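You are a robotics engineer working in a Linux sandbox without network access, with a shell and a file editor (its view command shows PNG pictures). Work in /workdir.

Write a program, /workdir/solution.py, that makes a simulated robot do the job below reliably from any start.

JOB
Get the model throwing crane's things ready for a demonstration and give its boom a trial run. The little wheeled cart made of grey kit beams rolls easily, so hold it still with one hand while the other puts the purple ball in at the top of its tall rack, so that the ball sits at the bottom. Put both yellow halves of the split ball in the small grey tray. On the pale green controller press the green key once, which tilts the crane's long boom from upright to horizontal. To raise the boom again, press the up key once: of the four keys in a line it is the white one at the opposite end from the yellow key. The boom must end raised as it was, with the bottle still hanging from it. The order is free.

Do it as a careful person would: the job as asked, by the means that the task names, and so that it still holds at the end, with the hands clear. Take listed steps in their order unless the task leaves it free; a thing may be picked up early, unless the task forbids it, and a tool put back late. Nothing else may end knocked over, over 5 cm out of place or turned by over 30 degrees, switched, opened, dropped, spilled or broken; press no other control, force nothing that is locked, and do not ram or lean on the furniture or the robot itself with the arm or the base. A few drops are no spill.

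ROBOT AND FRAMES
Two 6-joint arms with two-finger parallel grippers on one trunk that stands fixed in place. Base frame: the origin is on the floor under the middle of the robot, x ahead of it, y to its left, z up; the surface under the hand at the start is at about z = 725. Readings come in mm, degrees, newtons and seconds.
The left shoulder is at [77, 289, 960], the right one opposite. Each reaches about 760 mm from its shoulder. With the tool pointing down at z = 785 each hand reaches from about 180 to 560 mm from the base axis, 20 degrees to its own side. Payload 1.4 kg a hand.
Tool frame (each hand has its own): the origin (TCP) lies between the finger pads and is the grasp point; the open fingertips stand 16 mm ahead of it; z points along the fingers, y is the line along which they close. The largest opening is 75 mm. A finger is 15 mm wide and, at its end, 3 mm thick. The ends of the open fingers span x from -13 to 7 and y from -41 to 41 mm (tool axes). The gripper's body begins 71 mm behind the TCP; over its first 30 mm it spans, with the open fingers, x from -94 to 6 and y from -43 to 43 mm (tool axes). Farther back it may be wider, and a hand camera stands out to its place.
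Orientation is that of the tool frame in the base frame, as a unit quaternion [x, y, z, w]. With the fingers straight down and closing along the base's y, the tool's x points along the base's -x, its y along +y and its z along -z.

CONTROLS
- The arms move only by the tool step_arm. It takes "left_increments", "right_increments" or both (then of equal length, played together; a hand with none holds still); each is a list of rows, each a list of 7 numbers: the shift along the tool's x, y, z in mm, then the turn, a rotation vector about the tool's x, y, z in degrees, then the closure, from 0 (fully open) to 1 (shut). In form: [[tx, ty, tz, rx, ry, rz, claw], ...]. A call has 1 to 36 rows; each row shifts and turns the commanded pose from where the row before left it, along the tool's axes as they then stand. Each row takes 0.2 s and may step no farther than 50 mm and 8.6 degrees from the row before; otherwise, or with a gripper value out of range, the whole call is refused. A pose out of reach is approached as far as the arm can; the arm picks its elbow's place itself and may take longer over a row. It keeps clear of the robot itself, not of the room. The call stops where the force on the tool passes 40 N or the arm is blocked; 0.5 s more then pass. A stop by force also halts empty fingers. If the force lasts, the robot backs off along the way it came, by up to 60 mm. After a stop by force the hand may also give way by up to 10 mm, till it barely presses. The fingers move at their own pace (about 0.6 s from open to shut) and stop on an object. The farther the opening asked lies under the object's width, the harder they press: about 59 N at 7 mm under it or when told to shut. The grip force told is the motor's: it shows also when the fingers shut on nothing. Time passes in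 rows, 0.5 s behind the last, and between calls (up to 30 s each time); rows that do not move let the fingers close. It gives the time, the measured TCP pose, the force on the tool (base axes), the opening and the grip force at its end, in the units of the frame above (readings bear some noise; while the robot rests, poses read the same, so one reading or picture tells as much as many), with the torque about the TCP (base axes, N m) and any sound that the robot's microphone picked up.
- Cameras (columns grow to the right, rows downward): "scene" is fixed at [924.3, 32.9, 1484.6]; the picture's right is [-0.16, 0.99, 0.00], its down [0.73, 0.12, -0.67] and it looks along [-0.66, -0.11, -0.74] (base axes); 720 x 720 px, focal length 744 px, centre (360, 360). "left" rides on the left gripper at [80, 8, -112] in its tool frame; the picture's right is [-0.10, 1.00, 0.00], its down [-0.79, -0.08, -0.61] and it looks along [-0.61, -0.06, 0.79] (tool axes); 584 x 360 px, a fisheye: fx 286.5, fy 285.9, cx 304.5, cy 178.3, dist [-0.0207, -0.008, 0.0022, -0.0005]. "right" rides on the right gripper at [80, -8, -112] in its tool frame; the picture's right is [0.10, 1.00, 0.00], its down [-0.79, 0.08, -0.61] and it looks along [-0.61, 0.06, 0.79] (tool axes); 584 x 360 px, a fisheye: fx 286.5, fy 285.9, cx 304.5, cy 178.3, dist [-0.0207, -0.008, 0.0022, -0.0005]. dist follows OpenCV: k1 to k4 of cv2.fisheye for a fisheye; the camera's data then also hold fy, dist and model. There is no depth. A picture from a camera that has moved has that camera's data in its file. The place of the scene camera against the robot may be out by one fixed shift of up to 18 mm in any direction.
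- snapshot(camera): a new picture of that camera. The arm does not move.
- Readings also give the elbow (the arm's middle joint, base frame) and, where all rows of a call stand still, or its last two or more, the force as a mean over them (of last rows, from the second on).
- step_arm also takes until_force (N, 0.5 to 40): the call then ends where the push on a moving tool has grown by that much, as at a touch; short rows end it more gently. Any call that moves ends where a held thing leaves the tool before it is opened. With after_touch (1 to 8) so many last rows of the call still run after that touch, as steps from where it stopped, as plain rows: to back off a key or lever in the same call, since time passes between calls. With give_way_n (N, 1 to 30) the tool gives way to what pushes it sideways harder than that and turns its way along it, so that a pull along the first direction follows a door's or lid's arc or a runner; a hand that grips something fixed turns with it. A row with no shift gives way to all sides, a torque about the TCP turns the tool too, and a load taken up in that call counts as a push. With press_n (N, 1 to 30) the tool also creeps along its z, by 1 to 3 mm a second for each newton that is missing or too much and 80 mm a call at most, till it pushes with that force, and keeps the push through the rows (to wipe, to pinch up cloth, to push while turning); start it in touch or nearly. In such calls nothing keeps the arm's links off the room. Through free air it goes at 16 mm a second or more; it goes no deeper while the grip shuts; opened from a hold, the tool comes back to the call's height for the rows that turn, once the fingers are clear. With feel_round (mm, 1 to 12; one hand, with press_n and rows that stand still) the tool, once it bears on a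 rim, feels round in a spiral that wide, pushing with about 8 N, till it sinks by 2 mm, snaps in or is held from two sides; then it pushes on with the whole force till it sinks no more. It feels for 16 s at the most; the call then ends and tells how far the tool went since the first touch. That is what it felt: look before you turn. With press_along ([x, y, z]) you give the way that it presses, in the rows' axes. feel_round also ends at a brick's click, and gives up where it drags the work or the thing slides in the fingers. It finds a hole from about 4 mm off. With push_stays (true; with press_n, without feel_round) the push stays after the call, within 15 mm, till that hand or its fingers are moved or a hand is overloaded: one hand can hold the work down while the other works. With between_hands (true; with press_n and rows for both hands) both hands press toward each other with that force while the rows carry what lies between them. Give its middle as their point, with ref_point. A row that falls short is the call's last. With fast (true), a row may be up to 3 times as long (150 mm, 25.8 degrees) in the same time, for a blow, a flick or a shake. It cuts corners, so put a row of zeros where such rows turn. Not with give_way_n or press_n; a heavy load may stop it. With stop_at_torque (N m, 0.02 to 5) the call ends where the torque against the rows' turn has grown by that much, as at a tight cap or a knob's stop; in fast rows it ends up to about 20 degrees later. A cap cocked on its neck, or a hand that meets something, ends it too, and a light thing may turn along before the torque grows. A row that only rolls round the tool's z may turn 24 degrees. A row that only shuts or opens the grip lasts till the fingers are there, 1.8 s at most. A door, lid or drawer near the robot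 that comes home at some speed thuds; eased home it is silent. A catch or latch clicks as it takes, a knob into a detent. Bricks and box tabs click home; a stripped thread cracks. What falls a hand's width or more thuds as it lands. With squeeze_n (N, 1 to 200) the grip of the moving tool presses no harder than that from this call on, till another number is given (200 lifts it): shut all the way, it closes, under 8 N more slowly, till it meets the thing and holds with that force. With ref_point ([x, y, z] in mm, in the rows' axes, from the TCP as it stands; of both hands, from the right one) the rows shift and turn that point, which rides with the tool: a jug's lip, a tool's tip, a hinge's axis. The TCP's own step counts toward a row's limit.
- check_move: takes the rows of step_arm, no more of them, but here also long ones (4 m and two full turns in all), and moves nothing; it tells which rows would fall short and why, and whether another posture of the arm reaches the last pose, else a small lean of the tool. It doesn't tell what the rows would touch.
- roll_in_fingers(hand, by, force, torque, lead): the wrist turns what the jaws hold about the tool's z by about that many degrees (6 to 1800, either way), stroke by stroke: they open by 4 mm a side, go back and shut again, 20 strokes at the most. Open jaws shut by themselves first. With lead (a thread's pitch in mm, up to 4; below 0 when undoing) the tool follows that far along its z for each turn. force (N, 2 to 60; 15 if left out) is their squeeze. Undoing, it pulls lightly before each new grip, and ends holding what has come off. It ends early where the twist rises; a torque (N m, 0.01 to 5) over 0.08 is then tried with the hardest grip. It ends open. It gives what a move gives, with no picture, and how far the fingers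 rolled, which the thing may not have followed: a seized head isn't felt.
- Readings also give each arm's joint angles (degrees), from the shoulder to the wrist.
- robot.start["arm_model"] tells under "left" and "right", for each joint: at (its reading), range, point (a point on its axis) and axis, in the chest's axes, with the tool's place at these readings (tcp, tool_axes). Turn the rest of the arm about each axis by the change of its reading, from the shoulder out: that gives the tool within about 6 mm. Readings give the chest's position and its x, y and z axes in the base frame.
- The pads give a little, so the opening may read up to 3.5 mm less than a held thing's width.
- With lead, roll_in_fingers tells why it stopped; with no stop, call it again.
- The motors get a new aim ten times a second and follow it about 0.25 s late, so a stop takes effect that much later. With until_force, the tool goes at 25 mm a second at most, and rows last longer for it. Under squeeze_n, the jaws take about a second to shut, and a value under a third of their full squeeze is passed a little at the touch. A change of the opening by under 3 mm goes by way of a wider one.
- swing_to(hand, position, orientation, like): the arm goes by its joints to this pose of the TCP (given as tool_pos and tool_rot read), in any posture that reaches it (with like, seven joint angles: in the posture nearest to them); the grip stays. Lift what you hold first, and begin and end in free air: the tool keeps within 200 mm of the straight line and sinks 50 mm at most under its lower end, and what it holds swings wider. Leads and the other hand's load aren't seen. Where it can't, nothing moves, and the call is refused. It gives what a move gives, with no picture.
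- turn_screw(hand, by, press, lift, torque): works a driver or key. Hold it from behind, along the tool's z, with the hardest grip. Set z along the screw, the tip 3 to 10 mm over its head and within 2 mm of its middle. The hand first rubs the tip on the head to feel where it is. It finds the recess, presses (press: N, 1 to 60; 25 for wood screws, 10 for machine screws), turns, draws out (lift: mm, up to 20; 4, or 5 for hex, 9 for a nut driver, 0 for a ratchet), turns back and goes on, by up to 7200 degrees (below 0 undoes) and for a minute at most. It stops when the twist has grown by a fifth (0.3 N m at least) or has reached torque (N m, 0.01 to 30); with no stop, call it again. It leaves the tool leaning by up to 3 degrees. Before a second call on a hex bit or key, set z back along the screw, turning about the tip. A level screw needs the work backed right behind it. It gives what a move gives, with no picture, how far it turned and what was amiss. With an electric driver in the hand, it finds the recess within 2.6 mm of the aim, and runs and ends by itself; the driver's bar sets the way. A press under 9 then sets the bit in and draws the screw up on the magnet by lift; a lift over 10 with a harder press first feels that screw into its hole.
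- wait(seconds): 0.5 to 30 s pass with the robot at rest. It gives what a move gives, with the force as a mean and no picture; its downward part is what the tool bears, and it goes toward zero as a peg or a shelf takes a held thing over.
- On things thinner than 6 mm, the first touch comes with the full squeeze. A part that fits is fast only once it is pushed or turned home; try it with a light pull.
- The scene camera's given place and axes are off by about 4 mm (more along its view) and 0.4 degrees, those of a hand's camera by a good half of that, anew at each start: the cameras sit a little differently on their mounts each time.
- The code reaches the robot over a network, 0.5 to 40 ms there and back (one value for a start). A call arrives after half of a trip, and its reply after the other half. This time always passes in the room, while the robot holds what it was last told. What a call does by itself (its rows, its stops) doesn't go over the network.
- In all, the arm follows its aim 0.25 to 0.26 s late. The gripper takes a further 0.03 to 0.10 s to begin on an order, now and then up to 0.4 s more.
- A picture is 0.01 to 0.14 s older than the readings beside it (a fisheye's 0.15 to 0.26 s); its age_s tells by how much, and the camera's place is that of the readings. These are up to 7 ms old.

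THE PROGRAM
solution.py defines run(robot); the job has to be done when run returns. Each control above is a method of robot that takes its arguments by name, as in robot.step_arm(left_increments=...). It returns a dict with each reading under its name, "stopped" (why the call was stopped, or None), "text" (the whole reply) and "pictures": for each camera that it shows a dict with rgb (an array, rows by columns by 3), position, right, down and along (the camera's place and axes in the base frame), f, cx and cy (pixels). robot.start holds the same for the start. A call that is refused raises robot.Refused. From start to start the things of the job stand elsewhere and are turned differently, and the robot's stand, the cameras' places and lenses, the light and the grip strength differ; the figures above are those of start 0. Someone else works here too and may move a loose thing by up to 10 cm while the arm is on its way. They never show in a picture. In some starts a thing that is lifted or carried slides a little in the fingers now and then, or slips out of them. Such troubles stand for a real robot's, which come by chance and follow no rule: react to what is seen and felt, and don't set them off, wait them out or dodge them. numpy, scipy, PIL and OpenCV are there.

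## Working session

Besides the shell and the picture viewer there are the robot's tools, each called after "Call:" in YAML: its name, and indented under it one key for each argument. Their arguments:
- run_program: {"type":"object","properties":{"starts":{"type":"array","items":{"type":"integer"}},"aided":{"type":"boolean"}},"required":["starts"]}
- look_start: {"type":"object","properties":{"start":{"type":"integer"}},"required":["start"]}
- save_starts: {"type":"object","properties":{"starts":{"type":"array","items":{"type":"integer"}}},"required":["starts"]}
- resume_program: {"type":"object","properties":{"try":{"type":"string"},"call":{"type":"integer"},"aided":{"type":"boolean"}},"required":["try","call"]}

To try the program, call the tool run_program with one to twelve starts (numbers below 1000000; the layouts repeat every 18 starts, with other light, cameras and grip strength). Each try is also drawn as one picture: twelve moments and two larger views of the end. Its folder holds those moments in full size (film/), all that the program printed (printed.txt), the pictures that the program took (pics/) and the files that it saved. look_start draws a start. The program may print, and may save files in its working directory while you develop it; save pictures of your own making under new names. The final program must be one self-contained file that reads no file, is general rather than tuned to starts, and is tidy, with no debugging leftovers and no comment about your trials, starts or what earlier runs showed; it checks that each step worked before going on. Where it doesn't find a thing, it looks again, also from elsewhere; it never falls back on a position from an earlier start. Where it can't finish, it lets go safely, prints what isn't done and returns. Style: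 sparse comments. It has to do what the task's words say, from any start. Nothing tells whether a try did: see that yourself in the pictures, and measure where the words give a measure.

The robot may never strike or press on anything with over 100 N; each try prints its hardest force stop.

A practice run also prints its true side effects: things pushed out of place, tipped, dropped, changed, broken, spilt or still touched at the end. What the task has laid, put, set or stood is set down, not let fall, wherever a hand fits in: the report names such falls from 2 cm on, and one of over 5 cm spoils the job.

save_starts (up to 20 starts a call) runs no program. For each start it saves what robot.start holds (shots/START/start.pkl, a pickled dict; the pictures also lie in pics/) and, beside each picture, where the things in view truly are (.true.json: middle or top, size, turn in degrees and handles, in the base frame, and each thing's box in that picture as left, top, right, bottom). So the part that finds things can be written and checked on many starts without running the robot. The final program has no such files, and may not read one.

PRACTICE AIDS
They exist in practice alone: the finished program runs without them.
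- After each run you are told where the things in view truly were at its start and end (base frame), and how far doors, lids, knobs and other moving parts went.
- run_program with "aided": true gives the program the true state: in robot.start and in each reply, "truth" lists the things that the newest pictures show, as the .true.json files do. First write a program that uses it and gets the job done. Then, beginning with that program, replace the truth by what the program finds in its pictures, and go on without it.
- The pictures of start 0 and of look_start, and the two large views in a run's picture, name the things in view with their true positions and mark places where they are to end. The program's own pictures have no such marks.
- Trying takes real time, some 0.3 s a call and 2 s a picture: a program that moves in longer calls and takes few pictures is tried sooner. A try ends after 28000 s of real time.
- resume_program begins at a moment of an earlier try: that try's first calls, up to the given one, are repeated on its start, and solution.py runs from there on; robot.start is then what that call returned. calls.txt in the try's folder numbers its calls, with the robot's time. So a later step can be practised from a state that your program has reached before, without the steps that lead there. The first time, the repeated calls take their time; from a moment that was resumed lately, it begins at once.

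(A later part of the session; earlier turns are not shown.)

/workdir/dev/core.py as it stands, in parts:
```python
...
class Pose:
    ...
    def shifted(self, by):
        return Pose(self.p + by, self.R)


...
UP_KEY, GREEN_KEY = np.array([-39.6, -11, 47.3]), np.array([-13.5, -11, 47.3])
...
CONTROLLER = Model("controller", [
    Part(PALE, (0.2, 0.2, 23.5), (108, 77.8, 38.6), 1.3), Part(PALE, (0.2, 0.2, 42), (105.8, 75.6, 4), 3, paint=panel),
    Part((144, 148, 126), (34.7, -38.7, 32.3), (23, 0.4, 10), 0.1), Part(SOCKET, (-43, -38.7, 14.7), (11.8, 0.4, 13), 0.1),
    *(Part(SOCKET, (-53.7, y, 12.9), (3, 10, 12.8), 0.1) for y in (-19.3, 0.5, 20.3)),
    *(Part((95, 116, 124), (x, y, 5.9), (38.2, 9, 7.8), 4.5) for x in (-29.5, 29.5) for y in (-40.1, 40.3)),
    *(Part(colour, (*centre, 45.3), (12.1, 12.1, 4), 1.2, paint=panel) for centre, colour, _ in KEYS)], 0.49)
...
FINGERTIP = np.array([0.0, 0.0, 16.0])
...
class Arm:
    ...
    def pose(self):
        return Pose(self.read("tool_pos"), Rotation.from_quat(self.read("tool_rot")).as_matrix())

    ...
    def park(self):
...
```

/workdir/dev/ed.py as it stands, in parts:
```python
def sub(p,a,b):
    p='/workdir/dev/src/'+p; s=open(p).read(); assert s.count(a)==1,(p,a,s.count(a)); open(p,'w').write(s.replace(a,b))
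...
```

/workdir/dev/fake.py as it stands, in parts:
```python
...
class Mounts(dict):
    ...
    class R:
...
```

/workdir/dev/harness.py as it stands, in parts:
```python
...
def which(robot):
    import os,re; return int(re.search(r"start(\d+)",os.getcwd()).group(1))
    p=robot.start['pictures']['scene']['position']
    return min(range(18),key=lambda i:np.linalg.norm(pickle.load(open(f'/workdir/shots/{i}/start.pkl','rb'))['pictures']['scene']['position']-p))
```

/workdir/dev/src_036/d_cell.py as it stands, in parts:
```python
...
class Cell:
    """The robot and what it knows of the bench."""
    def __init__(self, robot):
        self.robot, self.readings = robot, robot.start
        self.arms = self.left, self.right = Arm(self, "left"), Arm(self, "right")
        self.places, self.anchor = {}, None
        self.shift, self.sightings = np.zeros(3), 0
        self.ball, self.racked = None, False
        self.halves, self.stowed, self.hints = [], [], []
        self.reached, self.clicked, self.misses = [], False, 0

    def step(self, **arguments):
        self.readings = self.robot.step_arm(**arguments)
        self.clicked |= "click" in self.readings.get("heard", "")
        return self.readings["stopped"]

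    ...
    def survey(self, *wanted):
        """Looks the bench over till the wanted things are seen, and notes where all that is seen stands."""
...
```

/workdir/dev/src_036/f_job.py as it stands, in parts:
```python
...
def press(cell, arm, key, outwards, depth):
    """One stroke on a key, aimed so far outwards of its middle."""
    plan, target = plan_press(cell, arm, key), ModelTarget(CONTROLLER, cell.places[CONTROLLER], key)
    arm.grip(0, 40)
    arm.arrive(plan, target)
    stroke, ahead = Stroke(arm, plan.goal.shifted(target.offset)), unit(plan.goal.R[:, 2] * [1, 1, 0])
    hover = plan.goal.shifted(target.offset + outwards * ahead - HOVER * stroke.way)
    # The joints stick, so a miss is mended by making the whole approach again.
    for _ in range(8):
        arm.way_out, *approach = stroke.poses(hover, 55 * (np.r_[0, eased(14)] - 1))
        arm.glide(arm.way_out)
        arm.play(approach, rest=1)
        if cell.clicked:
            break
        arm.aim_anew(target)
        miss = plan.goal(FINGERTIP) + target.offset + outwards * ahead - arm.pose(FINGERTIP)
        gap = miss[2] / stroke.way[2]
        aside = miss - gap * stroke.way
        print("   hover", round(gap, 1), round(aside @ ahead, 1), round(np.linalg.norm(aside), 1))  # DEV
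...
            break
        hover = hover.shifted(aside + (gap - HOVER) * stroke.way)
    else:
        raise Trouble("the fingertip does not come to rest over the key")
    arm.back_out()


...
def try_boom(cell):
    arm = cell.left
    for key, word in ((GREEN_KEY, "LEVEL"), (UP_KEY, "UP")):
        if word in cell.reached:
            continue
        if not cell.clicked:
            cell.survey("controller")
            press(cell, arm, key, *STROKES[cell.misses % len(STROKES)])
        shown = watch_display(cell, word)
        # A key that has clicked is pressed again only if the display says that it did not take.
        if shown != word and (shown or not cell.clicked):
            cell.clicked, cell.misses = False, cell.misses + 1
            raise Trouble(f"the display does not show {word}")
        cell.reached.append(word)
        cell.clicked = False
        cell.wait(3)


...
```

View /workdir/runs/036_start1001/film.png

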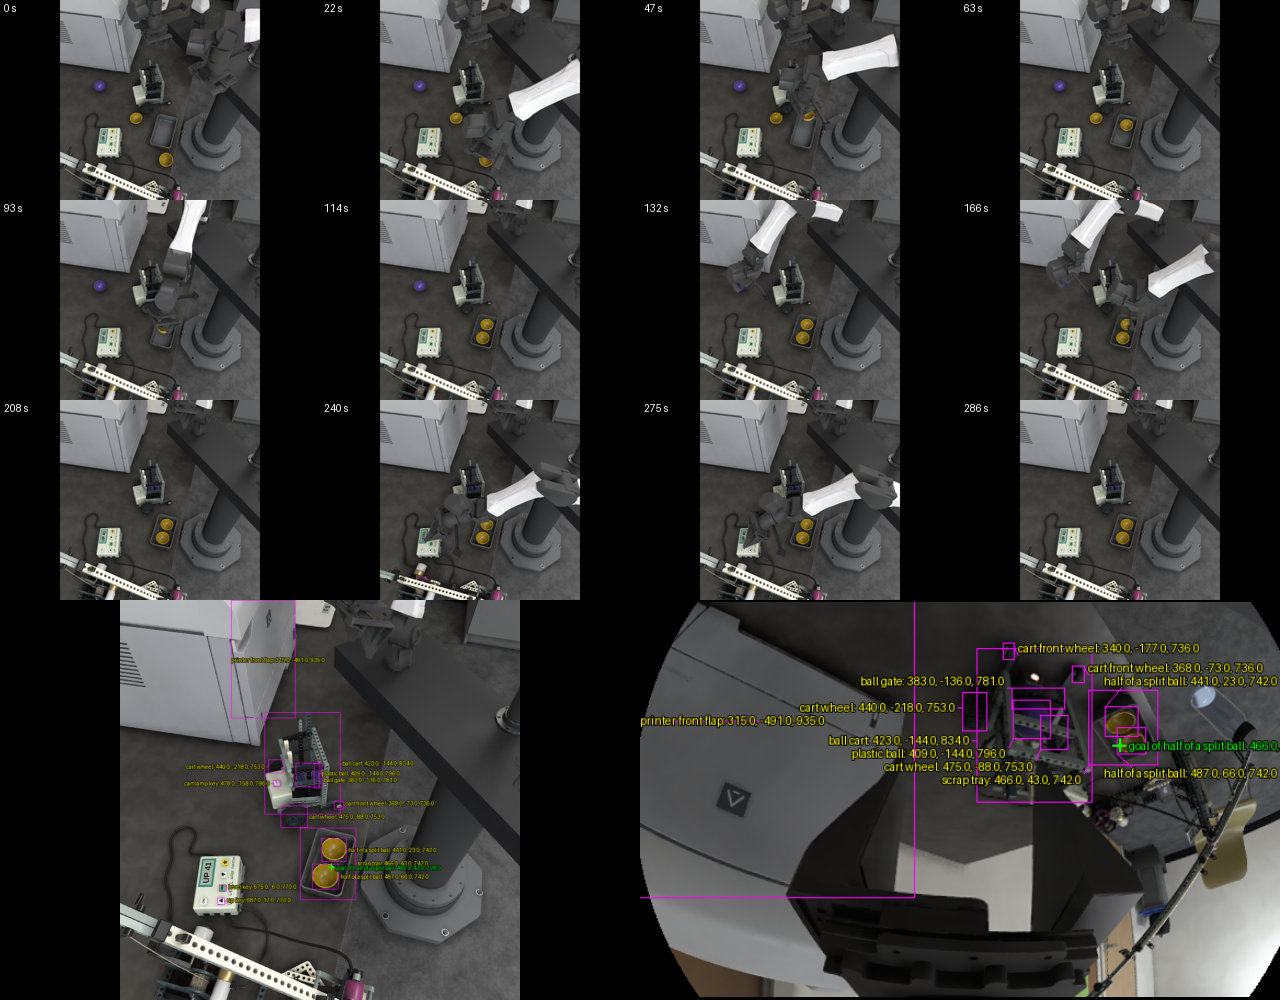

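```bash
cd /workdir/dev; python3 - <<'F'
from ed import sub
sub('d_cell.py','self.reached, self.clicked, self.misses = [], False, 0','self.reached, self.clicks, self.misses = [], 0, 0')
sub('d_cell.py','self.clicked |= "click" in self.readings.get("heard", "")','self.clicks += self.readings.get("heard", "").count("click")')
sub('f_job.py','        if cell.clicked:\n','        if cell.clicks:\n')
sub('f_job.py','        if not cell.clicked:\n','        if not cell.clicks:\n')
sub('f_job.py','(shown or not cell.clicked)','(shown or not cell.clicks)')
sub('f_job.py','cell.clicked, cell.misses = False, cell.misses + 1','cell.clicks, cell.misses = 0, cell.misses + 1')
sub('f_job.py','''        cell.reached.append(word)
        cell.clicked = False
''','''        if cell.clicks > 1:
            print(f"Not as asked: the {word} key bounced and clicked {cell.clicks} times.")
        cell.reached.append(word)
        cell.clicks = 0
''')
F
grep -n clicked src/*.py; cat > x16.py <<'F'
from fake import *
import core, harness, time
def run(robot):
    c=Cell(robot); c.survey('controller'); L,R=c.left,c.right; R.park()
    rng=np.random.default_rng(harness.which(robot)); out=[]; t0=time.time(); step=c.step; seen=[]
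    def spy(**kw):
        q0,p0=L.joints,L.pose(FINGERTIP); r=step(**kw)
        seen.append(dict(n=c.readings.get('heard','').count('click'),now=max([x['now'] for x in c.readings['truth'] if x['name'] in('level key','up key')] or [-1]),dq=L.joints-q0,q=q0,tip=L.pose(FINGERTIP)-p0,lag=(L.command(FINGERTIP)-p0)[2])); return r
    c.step=spy; i=0
    while time.time()-t0<2700:
        i+=1; depth=(24,30)[i%2]
        try:
            L.adrift=i%4==0; L.park()
            for k,key in enumerate((GREEN_KEY,UP_KEY)):
                c.clicks=0; seen.clear(); shift=rng.uniform(-3,3,3)*[1,1,0]; base=c.places[CONTROLLER]; c.places[CONTROLLER]=base.shifted(shift)
                try: press(c,L,key,1,depth)
                finally: c.places[CONTROLLER]=base
                s=seen[-2]; out.append(dict(s,cfg=depth,tilt=k,key=k,clicks=c.clicks-seen[-1]['n'],back=seen[-1]['n'],calls=len(seen)))
        except Trouble as e: print('trouble',e)
        del robot.log[:], robot.calls[:]
        pickle.dump(out,open('keys.pkl','wb'))
    L.park(); print(len(out))
F
python3 -m py_compile x16.py; ./use.sh x16
```

```text
src/f_job.py:161:        # A key that has clicked is pressed again only if the display says that it did not take.
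src/f_job.py:166:            print(f"Not as asked: the {word} key bounced and clicked {cell.clicks} times.")
```

Call:
run_program:
  starts: [1001,1003,339,1002]
  aided: true

```text
start 1001: the program ran to its end; ended at 2055 s after 854 calls; force stops 0; side effects: none; picture: runs/037_start1001/film.png
truly, at the start (base frame, mm): ball cart middle [424.0, -144.0, 834.0], turned -105.0 degrees; plastic ball middle [608.0, -310.0, 751.0], turned 127.0 degrees; cart ball rack top [414.0, -147.0, 770.0], turned -105.0 degrees; half of a split ball middle [520.0, 147.0, 738.0], turned -126.0 degrees; grey scrap tray top [467.0, 42.0, 728.0], turned -135.0 degrees; half of a split ball middle [537.0, -71.0, 738.0], turned -135.0 degrees; level key middle [675.0, -6.0, 770.0], slid to -0.0 (shut 0.0, open 2.0); up key middle [687.0, 17.0, 770.0], slid to -0.0 (shut 0.0, open 2.0); ball gate middle [384.0, -136.0, 781.0], turned to 0.0 degrees (shut 0.0, open 95.0); cart front wheel middle [341.0, -177.0, 736.0], turned to 0.0 degrees (shut 0.0, open 360.0); cart lamp key middle [479.0, -158.0, 796.0], slid to -0.0 (shut 0.0, open 2.0); cart wheel middle [441.0, -218.0, 753.0], turned to 0.0 degrees (shut 0.0, open 360.0); printer front flap middle [315.0, -491.0, 935.0], turned to -0.0 degrees (shut 0.0, open 88.0); cart front wheel middle [369.0, -74.0, 736.0], turned to 0.0 degrees (shut 0.0, open 360.0); cart wheel middle [476.0, -88.0, 753.0], turned to 0.0 degrees (shut 0.0, open 360.0); scrap tray middle [467.0, 42.0, 742.0], turned -135.0 degrees
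truly, at the end (base frame, mm): ball cart middle [424.0, -144.0, 834.0], turned -105.0 degrees; plastic ball middle [608.0, -310.0, 751.0], turned 127.0 degrees; cart ball rack top [414.0, -147.0, 770.0], turned -105.0 degrees; half of a split ball middle [520.0, 147.0, 738.0], turned -126.0 degrees; grey scrap tray top [467.0, 42.0, 728.0], turned -135.0 degrees; half of a split ball middle [537.0, -71.0, 738.0], turned -135.0 degrees; level key middle [675.0, -5.0, 770.0], slid to -0.0 (shut 0.0, open 2.0); up key middle [687.0, 17.0, 770.0], slid to -0.0 (shut 0.0, open 2.0); printer front flap middle [315.0, -491.0, 935.0], turned to -0.0 degrees (shut 0.0, open 88.0); ball gate middle [384.0, -136.0, 781.0], turned to 0.0 degrees (shut 0.0, open 95.0); cart front wheel middle [341.0, -177.0, 736.0], turned to 0.0 degrees (shut 0.0, open 360.0); cart wheel middle [441.0, -218.0, 753.0], turned to 0.0 degrees (shut 0.0, open 360.0); cart lamp key middle [479.0, -158.0, 796.0], slid to -0.0 (shut 0.0, open 2.0); cart front wheel middle [369.0, -74.0, 736.0], turned to 0.0 degrees (shut 0.0, open 360.0); cart wheel middle [476.0, -88.0, 753.0], turned to 0.0 degrees (shut 0.0, open 360.0); scrap tray middle [467.0, 42.0, 742.0], turned -135.0 degrees
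truly, parts that move: level key slides from 0 (shut) to 2 (open) mm: -0 at the start, -0 to 2 on the way, -0 at the end; up key slides from 0 (shut) to 2 (open) mm: -0 at the start, -0 to 2 on the way, -0 at the end; ball gate turns from 0 (shut) to 95 (open) degrees: 0 at the start, 0 to 0 on the way, 0 at the end; cart front wheel turns from 0 (shut) to 360 (open) degrees: 0 at the start, 0 to 0 on the way, 0 at the end; cart lamp key slides from 0 (shut) to 2 (open) mm: -0 at the start, -0 to -0 on the way, -0 at the end; cart wheel turns from 0 (shut) to 360 (open) degrees: 0 at the start, 0 to 0 on the way, 0 at the end; printer front flap turns from 0 (shut) to 88 (open) degrees: -0 at the start, -0 to -0 on the way, -0 at the end; cart front wheel turns from 0 (shut) to 360 (open) degrees: 0 at the start, 0 to 0 on the way, 0 at the end

   hover 27.4 4.5 4.7
     sight controller 0.67 [ 6.5  1.3 -0.2] [ 1.8 -0.4 -0.5]
   hover 13.0 -0.6 1.7
  !! 24 None ['heard: click']
66
real 2796

start 1003: the program ran to its end; ended at 2044 s after 896 calls; force stops 0; side effects: none; picture: runs/037_start1003/film.png
truly, at the start (base frame, mm): ball cart middle [405.0, -168.0, 834.0], turned -134.0 degrees; plastic ball middle [530.0, -233.0, 751.0], turned 87.0 degrees; cart ball rack top [395.0, -167.0, 770.0], turned -134.0 degrees; half of a split ball middle [504.0, 199.0, 738.0], turned 152.0 degrees; grey scrap tray top [437.0, 91.0, 728.0], turned 164.0 degrees; half of a split ball middle [502.0, -35.0, 738.0], turned -135.0 degrees; level key middle [640.0, 30.0, 770.0], slid to -0.0 (shut 0.0, open 2.0); up key middle [652.0, 52.0, 770.0], slid to -0.0 (shut 0.0, open 2.0); ball gate middle [374.0, -142.0, 781.0], turned to 0.0 degrees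 (shut 0.0, open 95.0); cart lamp key middle [446.0, -208.0, 796.0], slid to -0.0 (shut 0.0, open 2.0); cart wheel middle [384.0, -241.0, 753.0], turned to 0.0 degrees (shut 0.0, open 360.0); cart front wheel middle [317.0, -157.0, 736.0], turned to 0.0 degrees (shut 0.0, open 360.0); cart wheel middle [477.0, -145.0, 753.0], turned to 0.0 degrees (shut 0.0, open 360.0); cart front wheel middle [391.0, -80.0, 736.0], turned to 0.0 degrees (shut 0.0, open 360.0); printer front flap middle [279.0, -456.0, 935.0], turned to -0.0 degrees (shut 0.0, open 88.0); scrap tray middle [437.0, 91.0, 742.0], turned 164.0 degrees
truly, at the end (base frame, mm): ball cart middle [405.0, -168.0, 834.0], turned -134.0 degrees; plastic ball middle [530.0, -233.0, 751.0], turned 87.0 degrees; cart ball rack top [395.0, -167.0, 770.0], turned -134.0 degrees; half of a split ball middle [504.0, 199.0, 738.0], turned 152.0 degrees; grey scrap tray top [437.0, 91.0, 728.0], turned 164.0 degrees; half of a split ball middle [502.0, -35.0, 738.0], turned -135.0 degrees; level key middle [639.0, 30.0, 770.0], slid to -0.0 (shut 0.0, open 2.0); up key middle [652.0, 53.0, 770.0], slid to -0.0 (shut 0.0, open 2.0); printer front flap middle [279.0, -456.0, 935.0], turned to -0.0 degrees (shut 0.0, open 88.0); ball gate middle [374.0, -142.0, 781.0], turned to 0.0 degrees (shut 0.0, open 95.0); cart front wheel middle [317.0, -157.0, 736.0], turned to 0.0 degrees (shut 0.0, open 360.0); cart wheel middle [384.0, -241.0, 753.0], turned to 0.0 degrees (shut 0.0, open 360.0); cart lamp key middle [446.0, -208.0, 796.0], slid to -0.0 (shut 0.0, open 2.0); cart front wheel middle [391.0, -80.0, 736.0], turned to 0.0 degrees (shut 0.0, open 360.0); scrap tray middle [437.0, 91.0, 742.0], turned 164.0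 degrees; cart wheel middle [477.0, -145.0, 753.0], turned to 0.0 degrees (shut 0.0, open 360.0)
truly, parts that move: level key slides from 0 (shut) to 2 (open) mm: -0 at the start, -0 to 2 on the way, -0 at the end; up key slides from 0 (shut) to 2 (open) mm: -0 at the start, -0 to 2 on the way, -0 at the end; ball gate turns from 0 (shut) to 95 (open) degrees: 0 at the start, 0 to 0 on the way, 0 at the end; cart lamp key slides from 0 (shut) to 2 (open) mm: -0 at the start, -0 to -0 on the way, -0 at the end; cart wheel turns from 0 (shut) to 360 (open) degrees: 0 at the start, 0 to 0 on the way, 0 at the end; cart front wheel turns from 0 (shut) to 360 (open) degrees: 0 at the start, 0 to 0 on the way, 0 at the end; cart wheel turns from 0 (shut) to 360 (open) degrees: 0 at the start, 0 to 0 on the way, 0 at the end; cart front wheel turns from 0 (shut) to 360 (open) degrees: 0 at the start, 0 to 0 on the way, 0 at the end
 hover 28.4 1.2 1.7
     sight controller 0.68 [ 16.8 -13.5   7.6] [ 2.  -2.5 -1.1]
   hover 12.7 -0.5 1.9
  !! 30 None ['heard: click']
60
real 2767

start 339: the program ran to its end; ended at 2047 s after 884 calls; force stops 0; side effects: none; picture: runs/037_start339/film.png
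truly, at the start (base frame, mm): ball cart middle [362.0, -216.0, 834.0], turned -118.0 degrees; plastic ball middle [518.0, -301.0, 751.0], turned 158.0 degrees; cart ball rack top [352.0, -217.0, 770.0], turned -118.0 degrees; half of a split ball middle [498.0, 123.0, 738.0], turned 9.0 degrees; grey scrap tray top [445.0, -4.0, 728.0], turned -42.0 degrees; half of a split ball middle [502.0, -106.0, 738.0], turned -135.0 degrees; level key middle [640.0, -41.0, 770.0], slid to -0.0 (shut 0.0, open 2.0); up key middle [652.0, -18.0, 770.0], slid to -0.0 (shut 0.0, open 2.0); ball gate middle [325.0, -199.0, 781.0], turned to 0.0 degrees (shut 0.0, open 95.0); cart lamp key middle [412.0, -243.0, 796.0], slid to -0.0 (shut 0.0, open 2.0); cart wheel middle [362.0, -292.0, 753.0], turned to 0.0 degrees (shut 0.0, open 360.0); cart front wheel middle [274.0, -229.0, 736.0], turned to 0.0 degrees (shut 0.0, open 360.0); cart wheel middle [425.0, -174.0, 753.0], turned to 0.0 degrees (shut 0.0, open 360.0); cart front wheel middle [325.0, -135.0, 736.0], turned to 0.0 degrees (shut 0.0, open 360.0); scrap tray middle [445.0, -4.0, 742.0], turned -42.0 degrees; printer front flap middle [279.0, -527.0, 935.0], turned to -0.0 degrees (shut 0.0, open 88.0)
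truly, at the end (base frame, mm): ball cart middle [362.0, -216.0, 834.0], turned -118.0 degrees; plastic ball middle [518.0, -301.0, 751.0], turned 158.0 degrees; cart ball rack top [352.0, -217.0, 770.0], turned -118.0 degrees; half of a split ball middle [498.0, 123.0, 738.0], turned 9.0 degrees; grey scrap tray top [445.0, -4.0, 728.0], turned -42.0 degrees; half of a split ball middle [502.0, -106.0, 738.0], turned -135.0 degrees; level key middle [639.0, -41.0, 770.0], slid to -0.0 (shut 0.0, open 2.0); up key middle [652.0, -18.0, 770.0], slid to -0.0 (shut 0.0, open 2.0); ball gate middle [325.0, -199.0, 781.0], turned to 0.0 degrees (shut 0.0, open 95.0); cart front wheel middle [274.0, -229.0, 736.0], turned to 0.0 degrees (shut 0.0, open 360.0); cart lamp key middle [412.0, -243.0, 796.0], slid to -0.0 (shut 0.0, open 2.0); cart wheel middle [362.0, -292.0, 753.0], turned to 0.0 degrees (shut 0.0, open 360.0); cart front wheel middle [325.0, -135.0, 736.0], turned to 0.0 degrees (shut 0.0, open 360.0); printer front flap middle [279.0, -527.0, 935.0], turned to -0.0 degrees (shut 0.0, open 88.0); cart wheel middle [425.0, -174.0, 753.0], turned to 0.0 degrees (shut 0.0, open 360.0); long boom middle [619.0, 215.0, 977.0], turned to -0.0 degrees (shut 0.0, open 54.0)
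truly, parts that move: level key slides from 0 (shut) to 2 (open) mm: -0 at the start, -0 to 2 on the way, -0 at the end; up key slides from 0 (shut) to 2 (open) mm: -0 at the start, -0 to 2 on the way, -0 at the end; ball gate turns from 0 (shut) to 95 (open) degrees: 0 at the start, 0 to 0 on the way, 0 at the end; cart lamp key slides from 0 (shut) to 2 (open) mm: -0 at the start, -0 to -0 on the way, -0 at the end; cart wheel turns from 0 (shut) to 360 (open) degrees: 0 at the start, 0 to 0 on the way, 0 at the end; cart front wheel turns from 0 (shut) to 360 (open) degrees: 0 at the start, 0 to 0 on the way, 0 at the end; cart wheel turns from 0 (shut) to 360 (open) degrees: 0 at the start, 0 to 0 on the way, 0 at the end; cart front wheel turns from 0 (shut) to 360 (open) degrees: 0 at the start, 0 to 0 on the way, 0 at the end
hover 29.9 -2.0 4.5
     sight controller 0.73 [-24.7   1.3  19.8] [-6.3 -5.3  3.7]
   hover 11.4 -0.7 1.3
  !! 30 None ['heard: click']
58
real 2755

start 1002: the program ran to its end; ended at 2026 s after 854 calls; force stops 0; side effects: none; picture: runs/037_start1002/film.png
truly, at the start (base frame, mm): ball cart middle [355.0, -54.0, 834.0], turned -126.0 degrees; plastic ball middle [496.0, -134.0, 751.0], turned -160.0 degrees; cart ball rack top [344.0, -54.0, 770.0], turned -126.0 degrees; half of a split ball middle [511.0, 254.0, 738.0], turned -155.0 degrees; grey scrap tray top [450.0, 158.0, 728.0], turned -54.0 degrees; half of a split ball middle [502.0, 35.0, 738.0], turned -135.0 degrees; level key middle [640.0, 100.0, 770.0], slid to -0.0 (shut 0.0, open 2.0); up key middle [652.0, 123.0, 770.0], slid to -0.0 (shut 0.0, open 2.0); ball gate middle [320.0, -33.0, 781.0], turned to 0.0 degrees (shut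 0.0, open 95.0); cart lamp key middle [401.0, -87.0, 796.0], slid to -0.0 (shut 0.0, open 2.0); cart front wheel middle [266.0, -55.0, 736.0], turned to 0.0 degrees (shut 0.0, open 360.0); scrap tray middle [450.0, 158.0, 742.0], turned -54.0 degrees; cart wheel middle [344.0, -129.0, 753.0], turned to 0.0 degrees (shut 0.0, open 360.0); cart front wheel middle [328.0, 31.0, 736.0], turned to 0.0 degrees (shut 0.0, open 360.0); cart wheel middle [423.0, -21.0, 753.0], turned to 0.0 degrees (shut 0.0, open 360.0); angle sensor cable middle [586.0, 253.0, 810.0]
truly, at the end (base frame, mm): ball cart middle [355.0, -54.0, 834.0], turned -126.0 degrees; plastic ball middle [496.0, -134.0, 751.0], turned -160.0 degrees; cart ball rack top [344.0, -54.0, 770.0], turned -126.0 degrees; half of a split ball middle [511.0, 254.0, 738.0], turned -155.0 degrees; grey scrap tray top [450.0, 158.0, 728.0], turned -54.0 degrees; half of a split ball middle [502.0, 35.0, 738.0], turned -135.0 degrees; level key middle [639.0, 101.0, 770.0], slid to -0.0 (shut 0.0, open 2.0); up key middle [651.0, 124.0, 770.0], slid to -0.0 (shut 0.0, open 2.0); printer front flap middle [279.0, -385.0, 935.0], turned to -0.0 degrees (shut 0.0, open 88.0); cart wheel middle [344.0, -129.0, 753.0], turned to 0.0 degrees (shut 0.0, open 360.0); cart lamp key middle [401.0, -87.0, 796.0], slid to -0.0 (shut 0.0, open 2.0); ball gate middle [320.0, -33.0, 781.0], turned to 0.0 degrees (shut 0.0, open 95.0); cart front wheel middle [266.0, -55.0, 736.0], turned to 0.0 degrees (shut 0.0, open 360.0); cart front wheel middle [328.0, 31.0, 736.0], turned to 0.0 degrees (shut 0.0, open 360.0); printer paper drawer middle [373.0, -435.0, 776.0], slid to 0.0 (shut 0.0, open 310.0); scrap tray middle [450.0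, 158.0, 742.0], turned -54.0 degrees
truly, parts that move: level key slides from 0 (shut) to 2 (open) mm: -0 at the start, -0 to 2 on the way, -0 at the end; up key slides from 0 (shut) to 2 (open) mm: -0 at the start, -0 to 2 on the way, -0 at the end; ball gate turns from 0 (shut) to 95 (open) degrees: 0 at the start, 0 to 0 on the way, 0 at the end; cart lamp key slides from 0 (shut) to 2 (open) mm: -0 at the start, -0 to -0 on the way, -0 at the end; cart front wheel turns from 0 (shut) to 360 (open) degrees: 0 at the start, 0 to 0 on the way, 0 at the end; cart wheel turns from 0 (shut) to 360 (open) degrees: 0 at the start, 0 to 0 on the way, 0 at the end; cart front wheel turns from 0 (shut) to 360 (open) degrees: 0 at the start, 0 to 0 on the way, 0 at the end; cart wheel turns from 0 (shut) to 360 (open) degrees: 0 at the start, 0 to 0 on the way, 0 at the end
]
   hover 15.3 1.3 3.5
     sight controller 0.67 [  7.7  -8.6 -14.8] [0.7 2.2 1.5]
   hover 13.3 0.3 0.3
  !! 27 None ['heard: click']
62
real 2754
```

```bash
cd /workdir; ls; ls runs | tail -5; cat dev/x16.py; cat dev/t56.py; grep -n "STROKES" -n dev/src/*.py
```

```text
__pycache__
dev
pics
runs
shots
solution.py
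start0
036_start1009
037_start1001
037_start1002
037_start1003
037_start339
from fake import *
import core, harness, time
def run(robot):
    c=Cell(robot); c.survey('controller'); L,R=c.left,c.right; R.park()
    rng=np.random.default_rng(harness.which(robot)); out=[]; t0=time.time(); step=c.step; seen=[]
    def spy(**kw):
        q0,p0=L.joints,L.pose(FINGERTIP); r=step(**kw)
        seen.append(dict(n=c.readings.get('heard','').count('click'),now=max([x['now'] for x in c.readings['truth'] if x['name'] in('level key','up key')] or [-1]),dq=L.joints-q0,q=q0,tip=L.pose(FINGERTIP)-p0,lag=(L.command(FINGERTIP)-p0)[2])); return r
    c.step=spy; i=0
    while time.time()-t0<2700:
        i+=1; depth=(24,30)[i%2]
        try:
            L.adrift=i%4==0; L.park()
            for k,key in enumerate((GREEN_KEY,UP_KEY)):
                c.clicks=0; seen.clear(); shift=rng.uniform(-3,3,3)*[1,1,0]; base=c.places[CONTROLLER]; c.places[CONTROLLER]=base.shifted(shift)
                try: press(c,L,key,1,depth)
                finally: c.places[CONTROLLER]=base
                s=seen[-2]; out.append(dict(s,cfg=depth,tilt=k,key=k,clicks=c.clicks-seen[-1]['n'],back=seen[-1]['n'],calls=len(seen)))
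        except Trouble as e: print('trouble',e)
        del robot.log[:], robot.calls[:]
        pickle.dump(out,open('keys.pkl','wb'))
    L.park(); print(len(out))
from fake import *
import glob,sys,collections
O=[dict(o,start=int(f.split('start')[1].split('/')[0])) for r in sys.argv[1:] for f in glob.glob(f'/workdir/runs/{int(r):03d}_*/keys.pkl') for o in pickle.load(open(f,'rb'))]
if __name__=='__main__':
    for cfg in sorted({o['cfg'] for o in O},key=str):
        S=[o for o in O if o['cfg']==cfg]; k=np.array([o['clicks']+(o['back'] or 0) for o in S]); now=np.array([o['now'] for o in S])
        print(cfg,len(S),'miss',(k==0).sum(),'multi',(k>1).sum(),'back',sum(bool(o['back']) for o in S),'now<1.7',(now<1.7).sum(),'tipx',np.round(np.mean([o['tip'][0]-o['gap']*o['way'][0] for o in S]),1),dict(collections.Counter(o['start'] for o,n in zip(S,k) if n>1)))
dev/src/f_job.py:8:STROKES = [(1, 24), (3.5, 28), (-1.5, 28), (1, 34)]
dev/src/f_job.py:159:            press(cell, arm, key, *STROKES[cell.misses % len(STROKES)])
```

```bash
cd /workdir; cat dev/src/f_job.py
```

```text
# ---------------------------------------------------------------- the job

SQUEEZE = 15
TRIES = 7
HOVER = 13.0
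STROKES = [(1, 24), (3.5, 28), (-1.5, 28), (1, 34)]


def pick(cell, arm, thing, plan):
    target = RoundTarget(thing)
    arm.grip(72)
    arm.arrive(plan, target)
    arm.close_in(plan, target, (0.62, 0.33, 0))
    arm.grip(0, SQUEEZE)
    print("   gripped", arm.opening)  # DEV
    if not 45 < arm.opening < 56:
        raise Trouble(f"the fingers did not close on the {thing.name}")
    arm.load, arm.picked = thing, Plan(0, plan.above, plan.goal.shifted(target.offset), plan.posture)
    cell.halves = [half for half in cell.halves if half is not thing]
    cell.ball = None if cell.ball is thing else cell.ball
    arm.back_out()


def pick_half(cell):
    """Picks the half that is easiest to get into the tray, with the arm that does that best."""
    ways = []
    for half, arm in itertools.product(cell.halves, cell.arms):
        plan = plan_pick(cell, arm, half)
        ways.append((plan.cost + (plan.cost < TOO_HARD and plan_stow(cell, arm, half, plan.goal).cost), arm, half, plan))
    _, arm, half, plan = min(ways, key=lambda way: way[0])
    pick(cell, arm, half, plan)
    return arm


def stow(cell, arm):
    half, tray = arm.load, cell.places[TRAY]
    plan = plan_stow(cell, arm, half, arm.picked.goal)
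    target = ModelTarget(TRAY, tray, tray.inverse()(plan.goal(half.in_tool)))
    arm.arrive(plan, target)
    arm.close_in(plan, target, (0.45, 0))
    arm.let_go(60)
    arm.back_out()
    found = find_rounds(arm.look(), GOLD, [half.opens], [target.pose(target.point)])
    seen = [target.pose.inverse()(half.centre) for half in found if in_tray(target.pose, half.centre)]
    print("   stowed", seen)  # DEV
    seen = [at for at in seen if np.linalg.norm(at - target.point) < 25]
    if not seen:
        raise Trouble("the half is not seen in the tray")
    cell.stowed.append(seen[0])


def clear_halves(cell):
    for _ in range(3):
        cell.survey("tray", "half")
        if len(cell.stowed) == 2:
            return
        arm = cell.carrier("half") or pick_half(cell)
        stow(cell, arm)
        arm.park()
    raise Trouble("a half is still outside the tray")


def hold_cart(cell, arm):
    """Pinches the rack's corner post, centred and square to it, so that the fingers do not roll the cart."""
    plan, target = plan_hold(cell, arm), ModelTarget(CART, cell.places[CART], POST)
    arm.grip(38)
    arm.arrive(plan, target)
    plan = plan.turned(target.pose.R @ target.planned.R.T, target.planned(POST))
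    arm.close_in(plan, target, (0.62, 0.33, 0), within=1.5)
    arm.grip(0, 10)
    print("   holding", arm.opening)  # DEV
    if not 5 < arm.opening < 18:
        raise Trouble("the fingers did not close on the cart's post")


def pass_ball(cell):
    """Has the left hand set the ball down on a free spot that the right one reaches."""
    arm, ball = cell.left, cell.ball
    if not arm.load:
        plan = plan_pick(cell, arm, free_spot(cell))
        pick(cell, arm, ball, plan_pick(cell, arm, ball))
        height = arm.picked.goal(ball.in_tool)[2] - TABLE - RADIUS
        arm.picked = Plan(0, plan.above, plan.goal.shifted(height * UP), plan.posture)
    put_back(cell)
    cell.survey("ball")


def load_ball(cell):
    holder, arm = cell.arms
    cell.survey("cart", "ball")
    if cell.racked:
        return
    if not arm.load:
        if holder.load or plan_pick(cell, arm, cell.ball).cost > TOO_HARD:
            pass_ball(cell)
        pick(cell, arm, cell.ball, plan_pick(cell, arm, cell.ball))
    hold_cart(cell, holder)
    plan, target = plan_drop(cell, arm), ModelTarget(CART, cell.places[CART], MOUTH)
    arm.arrive(plan, target)
    arm.close_in(plan, target, (0.4, 0))
    arm.let_go(62)
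    cell.wait(1.5)
    arm.back_out()
    cell.racked = in_rack(arm.look(), target.pose)
    if not cell.racked:
        raise Trouble("the ball is not seen at the bottom of the rack")


def press(cell, arm, key, outwards, depth):
    """One stroke on a key, aimed so far outwards of its middle."""
    plan, target = plan_press(cell, arm, key), ModelTarget(CONTROLLER, cell.places[CONTROLLER], key)
    arm.grip(0, 40)
    arm.arrive(plan, target)
    stroke, ahead = Stroke(arm, plan.goal.shifted(target.offset)), unit(plan.goal.R[:, 2] * [1, 1, 0])
    hover = plan.goal.shifted(target.offset + outwards * ahead - HOVER * stroke.way)
    # The joints stick, so a miss is mended by making the whole approach again.
    for _ in range(8):
        arm.way_out, *approach = stroke.poses(hover, 55 * (np.r_[0, eased(14)] - 1))
        arm.glide(arm.way_out)
        arm.play(approach, rest=1)
        if cell.clicks:
            break
        arm.aim_anew(target)
        miss = plan.goal(FINGERTIP) + target.offset + outwards * ahead - arm.pose(FINGERTIP)
        gap = miss[2] / stroke.way[2]
        aside = miss - gap * stroke.way
        print("   hover", round(gap, 1), round(aside @ ahead, 1), round(np.linalg.norm(aside), 1))  # DEV
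        if abs(aside @ ahead) < 1.3 and np.linalg.norm(aside) < 4 and -4.5 < gap - HOVER < 6:
            arm.play(stroke.poses(hover, np.linspace(0, gap + depth, int((gap + depth) / 1.8) + 1)[1:]))
            break
        hover = hover.shifted(aside + (gap - HOVER) * stroke.way)
    else:
        raise Trouble("the fingertip does not come to rest over the key")
    arm.back_out()


def watch_display(cell, wanted):
    """Reads the display till it shows the wanted word, for as long as the boom may take; returns the last word read."""
    word, controller = None, cell.places[CONTROLLER]
    for _ in range(3):
        cell.wait(4)
        views = itertools.chain([cell.scene()], cell.looks_at(controller(DISPLAY)))
        word = next(filter(None, (read_display(view, controller) for view in views)), None)
        print("   display", word)  # DEV
        if word == wanted:
            break
    return word


def try_boom(cell):
    arm = cell.left
    for key, word in ((GREEN_KEY, "LEVEL"), (UP_KEY, "UP")):
        if word in cell.reached:
            continue
        if not cell.clicks:
            cell.survey("controller")
            press(cell, arm, key, *STROKES[cell.misses % len(STROKES)])
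        shown = watch_display(cell, word)
        # A key that has clicked is pressed again only if the display says that it did not take.
        if shown != word and (shown or not cell.clicks):
            cell.clicks, cell.misses = 0, cell.misses + 1
            raise Trouble(f"the display does not show {word}")
        if cell.clicks > 1:
            print(f"Not as asked: the {word} key bounced and clicked {cell.clicks} times.")
        cell.reached.append(word)
        cell.clicks = 0
        cell.wait(3)


def tidy(cell):
    """Frees the hands, except of what they still carry, and takes them clear of the bench."""
    for arm in cell.arms[::-1]:
        if arm.load and not arm.holds():
            arm.load = None
        if not arm.load and arm.claw == 1 and arm.opening > 4:
            arm.grip(min(72, arm.opening + 26))
        arm.park()


def put_back(cell):
    """Sets what a hand still carries down where it was picked up."""
    for arm in cell.arms:
        if arm.load:
            arm.travel(arm.picked.posture)
            arm.way_out = arm.picked.above
            arm.move(arm.picked.goal.shifted(25 * UP), within=3)
            arm.move(arm.picked.goal, within=2)
            arm.let_go(68)
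    tidy(cell)


def succeeds(cell, step):
    try:
        step(cell)
        return True
    except (Trouble, cell.robot.Refused) as trouble:
        print(f"{step.__name__}: {trouble}")
        return False


def attempt(cell, step):
    for _ in range(TRIES):
        done = succeeds(cell, step)
        any(succeeds(cell, tidy) for _ in range(3))
        if done:
            return True
    any(succeeds(cell, put_back) for _ in range(3))
    return False


def run(robot):
    cell = Cell(robot)
    steps = {clear_halves: "the halves are not both in the tray", load_ball: "the ball is not in the cart's rack",
             try_boom: "the boom has not been lowered and raised"}
    # The second round finds each thing done, or does it again.
    for _ in range(2):
        undone = [lack for step, lack in steps.items() if not attempt(cell, step)]
    print("Not done: " + "; ".join(undone) if undone else "All done.")
```

```bash
cd /workdir/dev; cat > t63.py <<'E'
import sys; sys.argv=['','37']
from t56 import *
for cfg in (24,30):
    S=[o for o in O if o['cfg']==cfg]; k=np.array([o['clicks']+(o['back'] or 0) for o in S]); now=np.array([o['now'] for o in S])
    print(cfg,len(S),'miss',(k==0).sum(),'multi',(k>1).sum(),'now pct',np.percentile(now,[0,5,25,50,100]).round(2),'<1.95',(now<1.95).sum(),'calls',np.mean([o['calls'] for o in S]).round(1))
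    for st in sorted({o['start'] for o in S}):
        T=[o for o in S if o['start']==st]; print('   ',st,len(T),[ (o['key'],o['clicks'],o['back'],round(o['now'],1)) for o in T if o['clicks']+o['back']!=1 or o['now']<1.7], 'lag',np.mean([o['lag'] for o in T]).round(1))
E
python t63.py; grep -c trouble ../runs/037_*/out.txt; grep trouble ../runs/037_*/out.txt | head
```

```text
24 120 miss 0 multi 5 now pct [1.4 1.5 1.8 2.  2. ] <1.95 55 calls 9.5
    339 28 [(1, 2, 0, 2.0)] lag -9.0
    1001 32 [(0, 1, 0, 1.5), (1, 1, 0, 1.5), (0, 1, 0, 1.4), (0, 1, 0, 1.5), (0, 1, 0, 1.6)] lag -11.8
    1002 30 [(0, 2, 0, 1.5), (0, 1, 0, 1.5), (0, 1, 0, 1.4), (0, 2, 0, 1.8), (0, 1, 0, 1.4), (0, 1, 0, 1.6), (1, 1, 0, 1.5), (0, 1, 0, 1.5), (1, 3, 0, 1.9), (0, 1, 0, 1.4), (1, 2, 0, 2.0), (0, 1, 0, 1.5), (0, 1, 0, 1.5)] lag -10.3
    1003 30 [] lag -9.2
30 126 miss 0 multi 7 now pct [1.9 2.  2.  2.  2. ] <1.95 2 calls 9.6
    339 30 [] lag -8.3
    1001 34 [] lag -11.5
    1002 32 [(0, 2, 0, 2.0), (0, 2, 1, 2.0), (1, 2, 0, 2.0), (0, 2, 0, 2.0), (1, 2, 0, 2.0), (0, 1, 1, 1.9), (0, 1, 1, 2.0)] lag -10.3
    1003 30 [] lag -8.4
../runs/037_start1001/out.txt:0
../runs/037_start1002/out.txt:0
../runs/037_start1003/out.txt:0
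../runs/037_start339/out.txt:0
```

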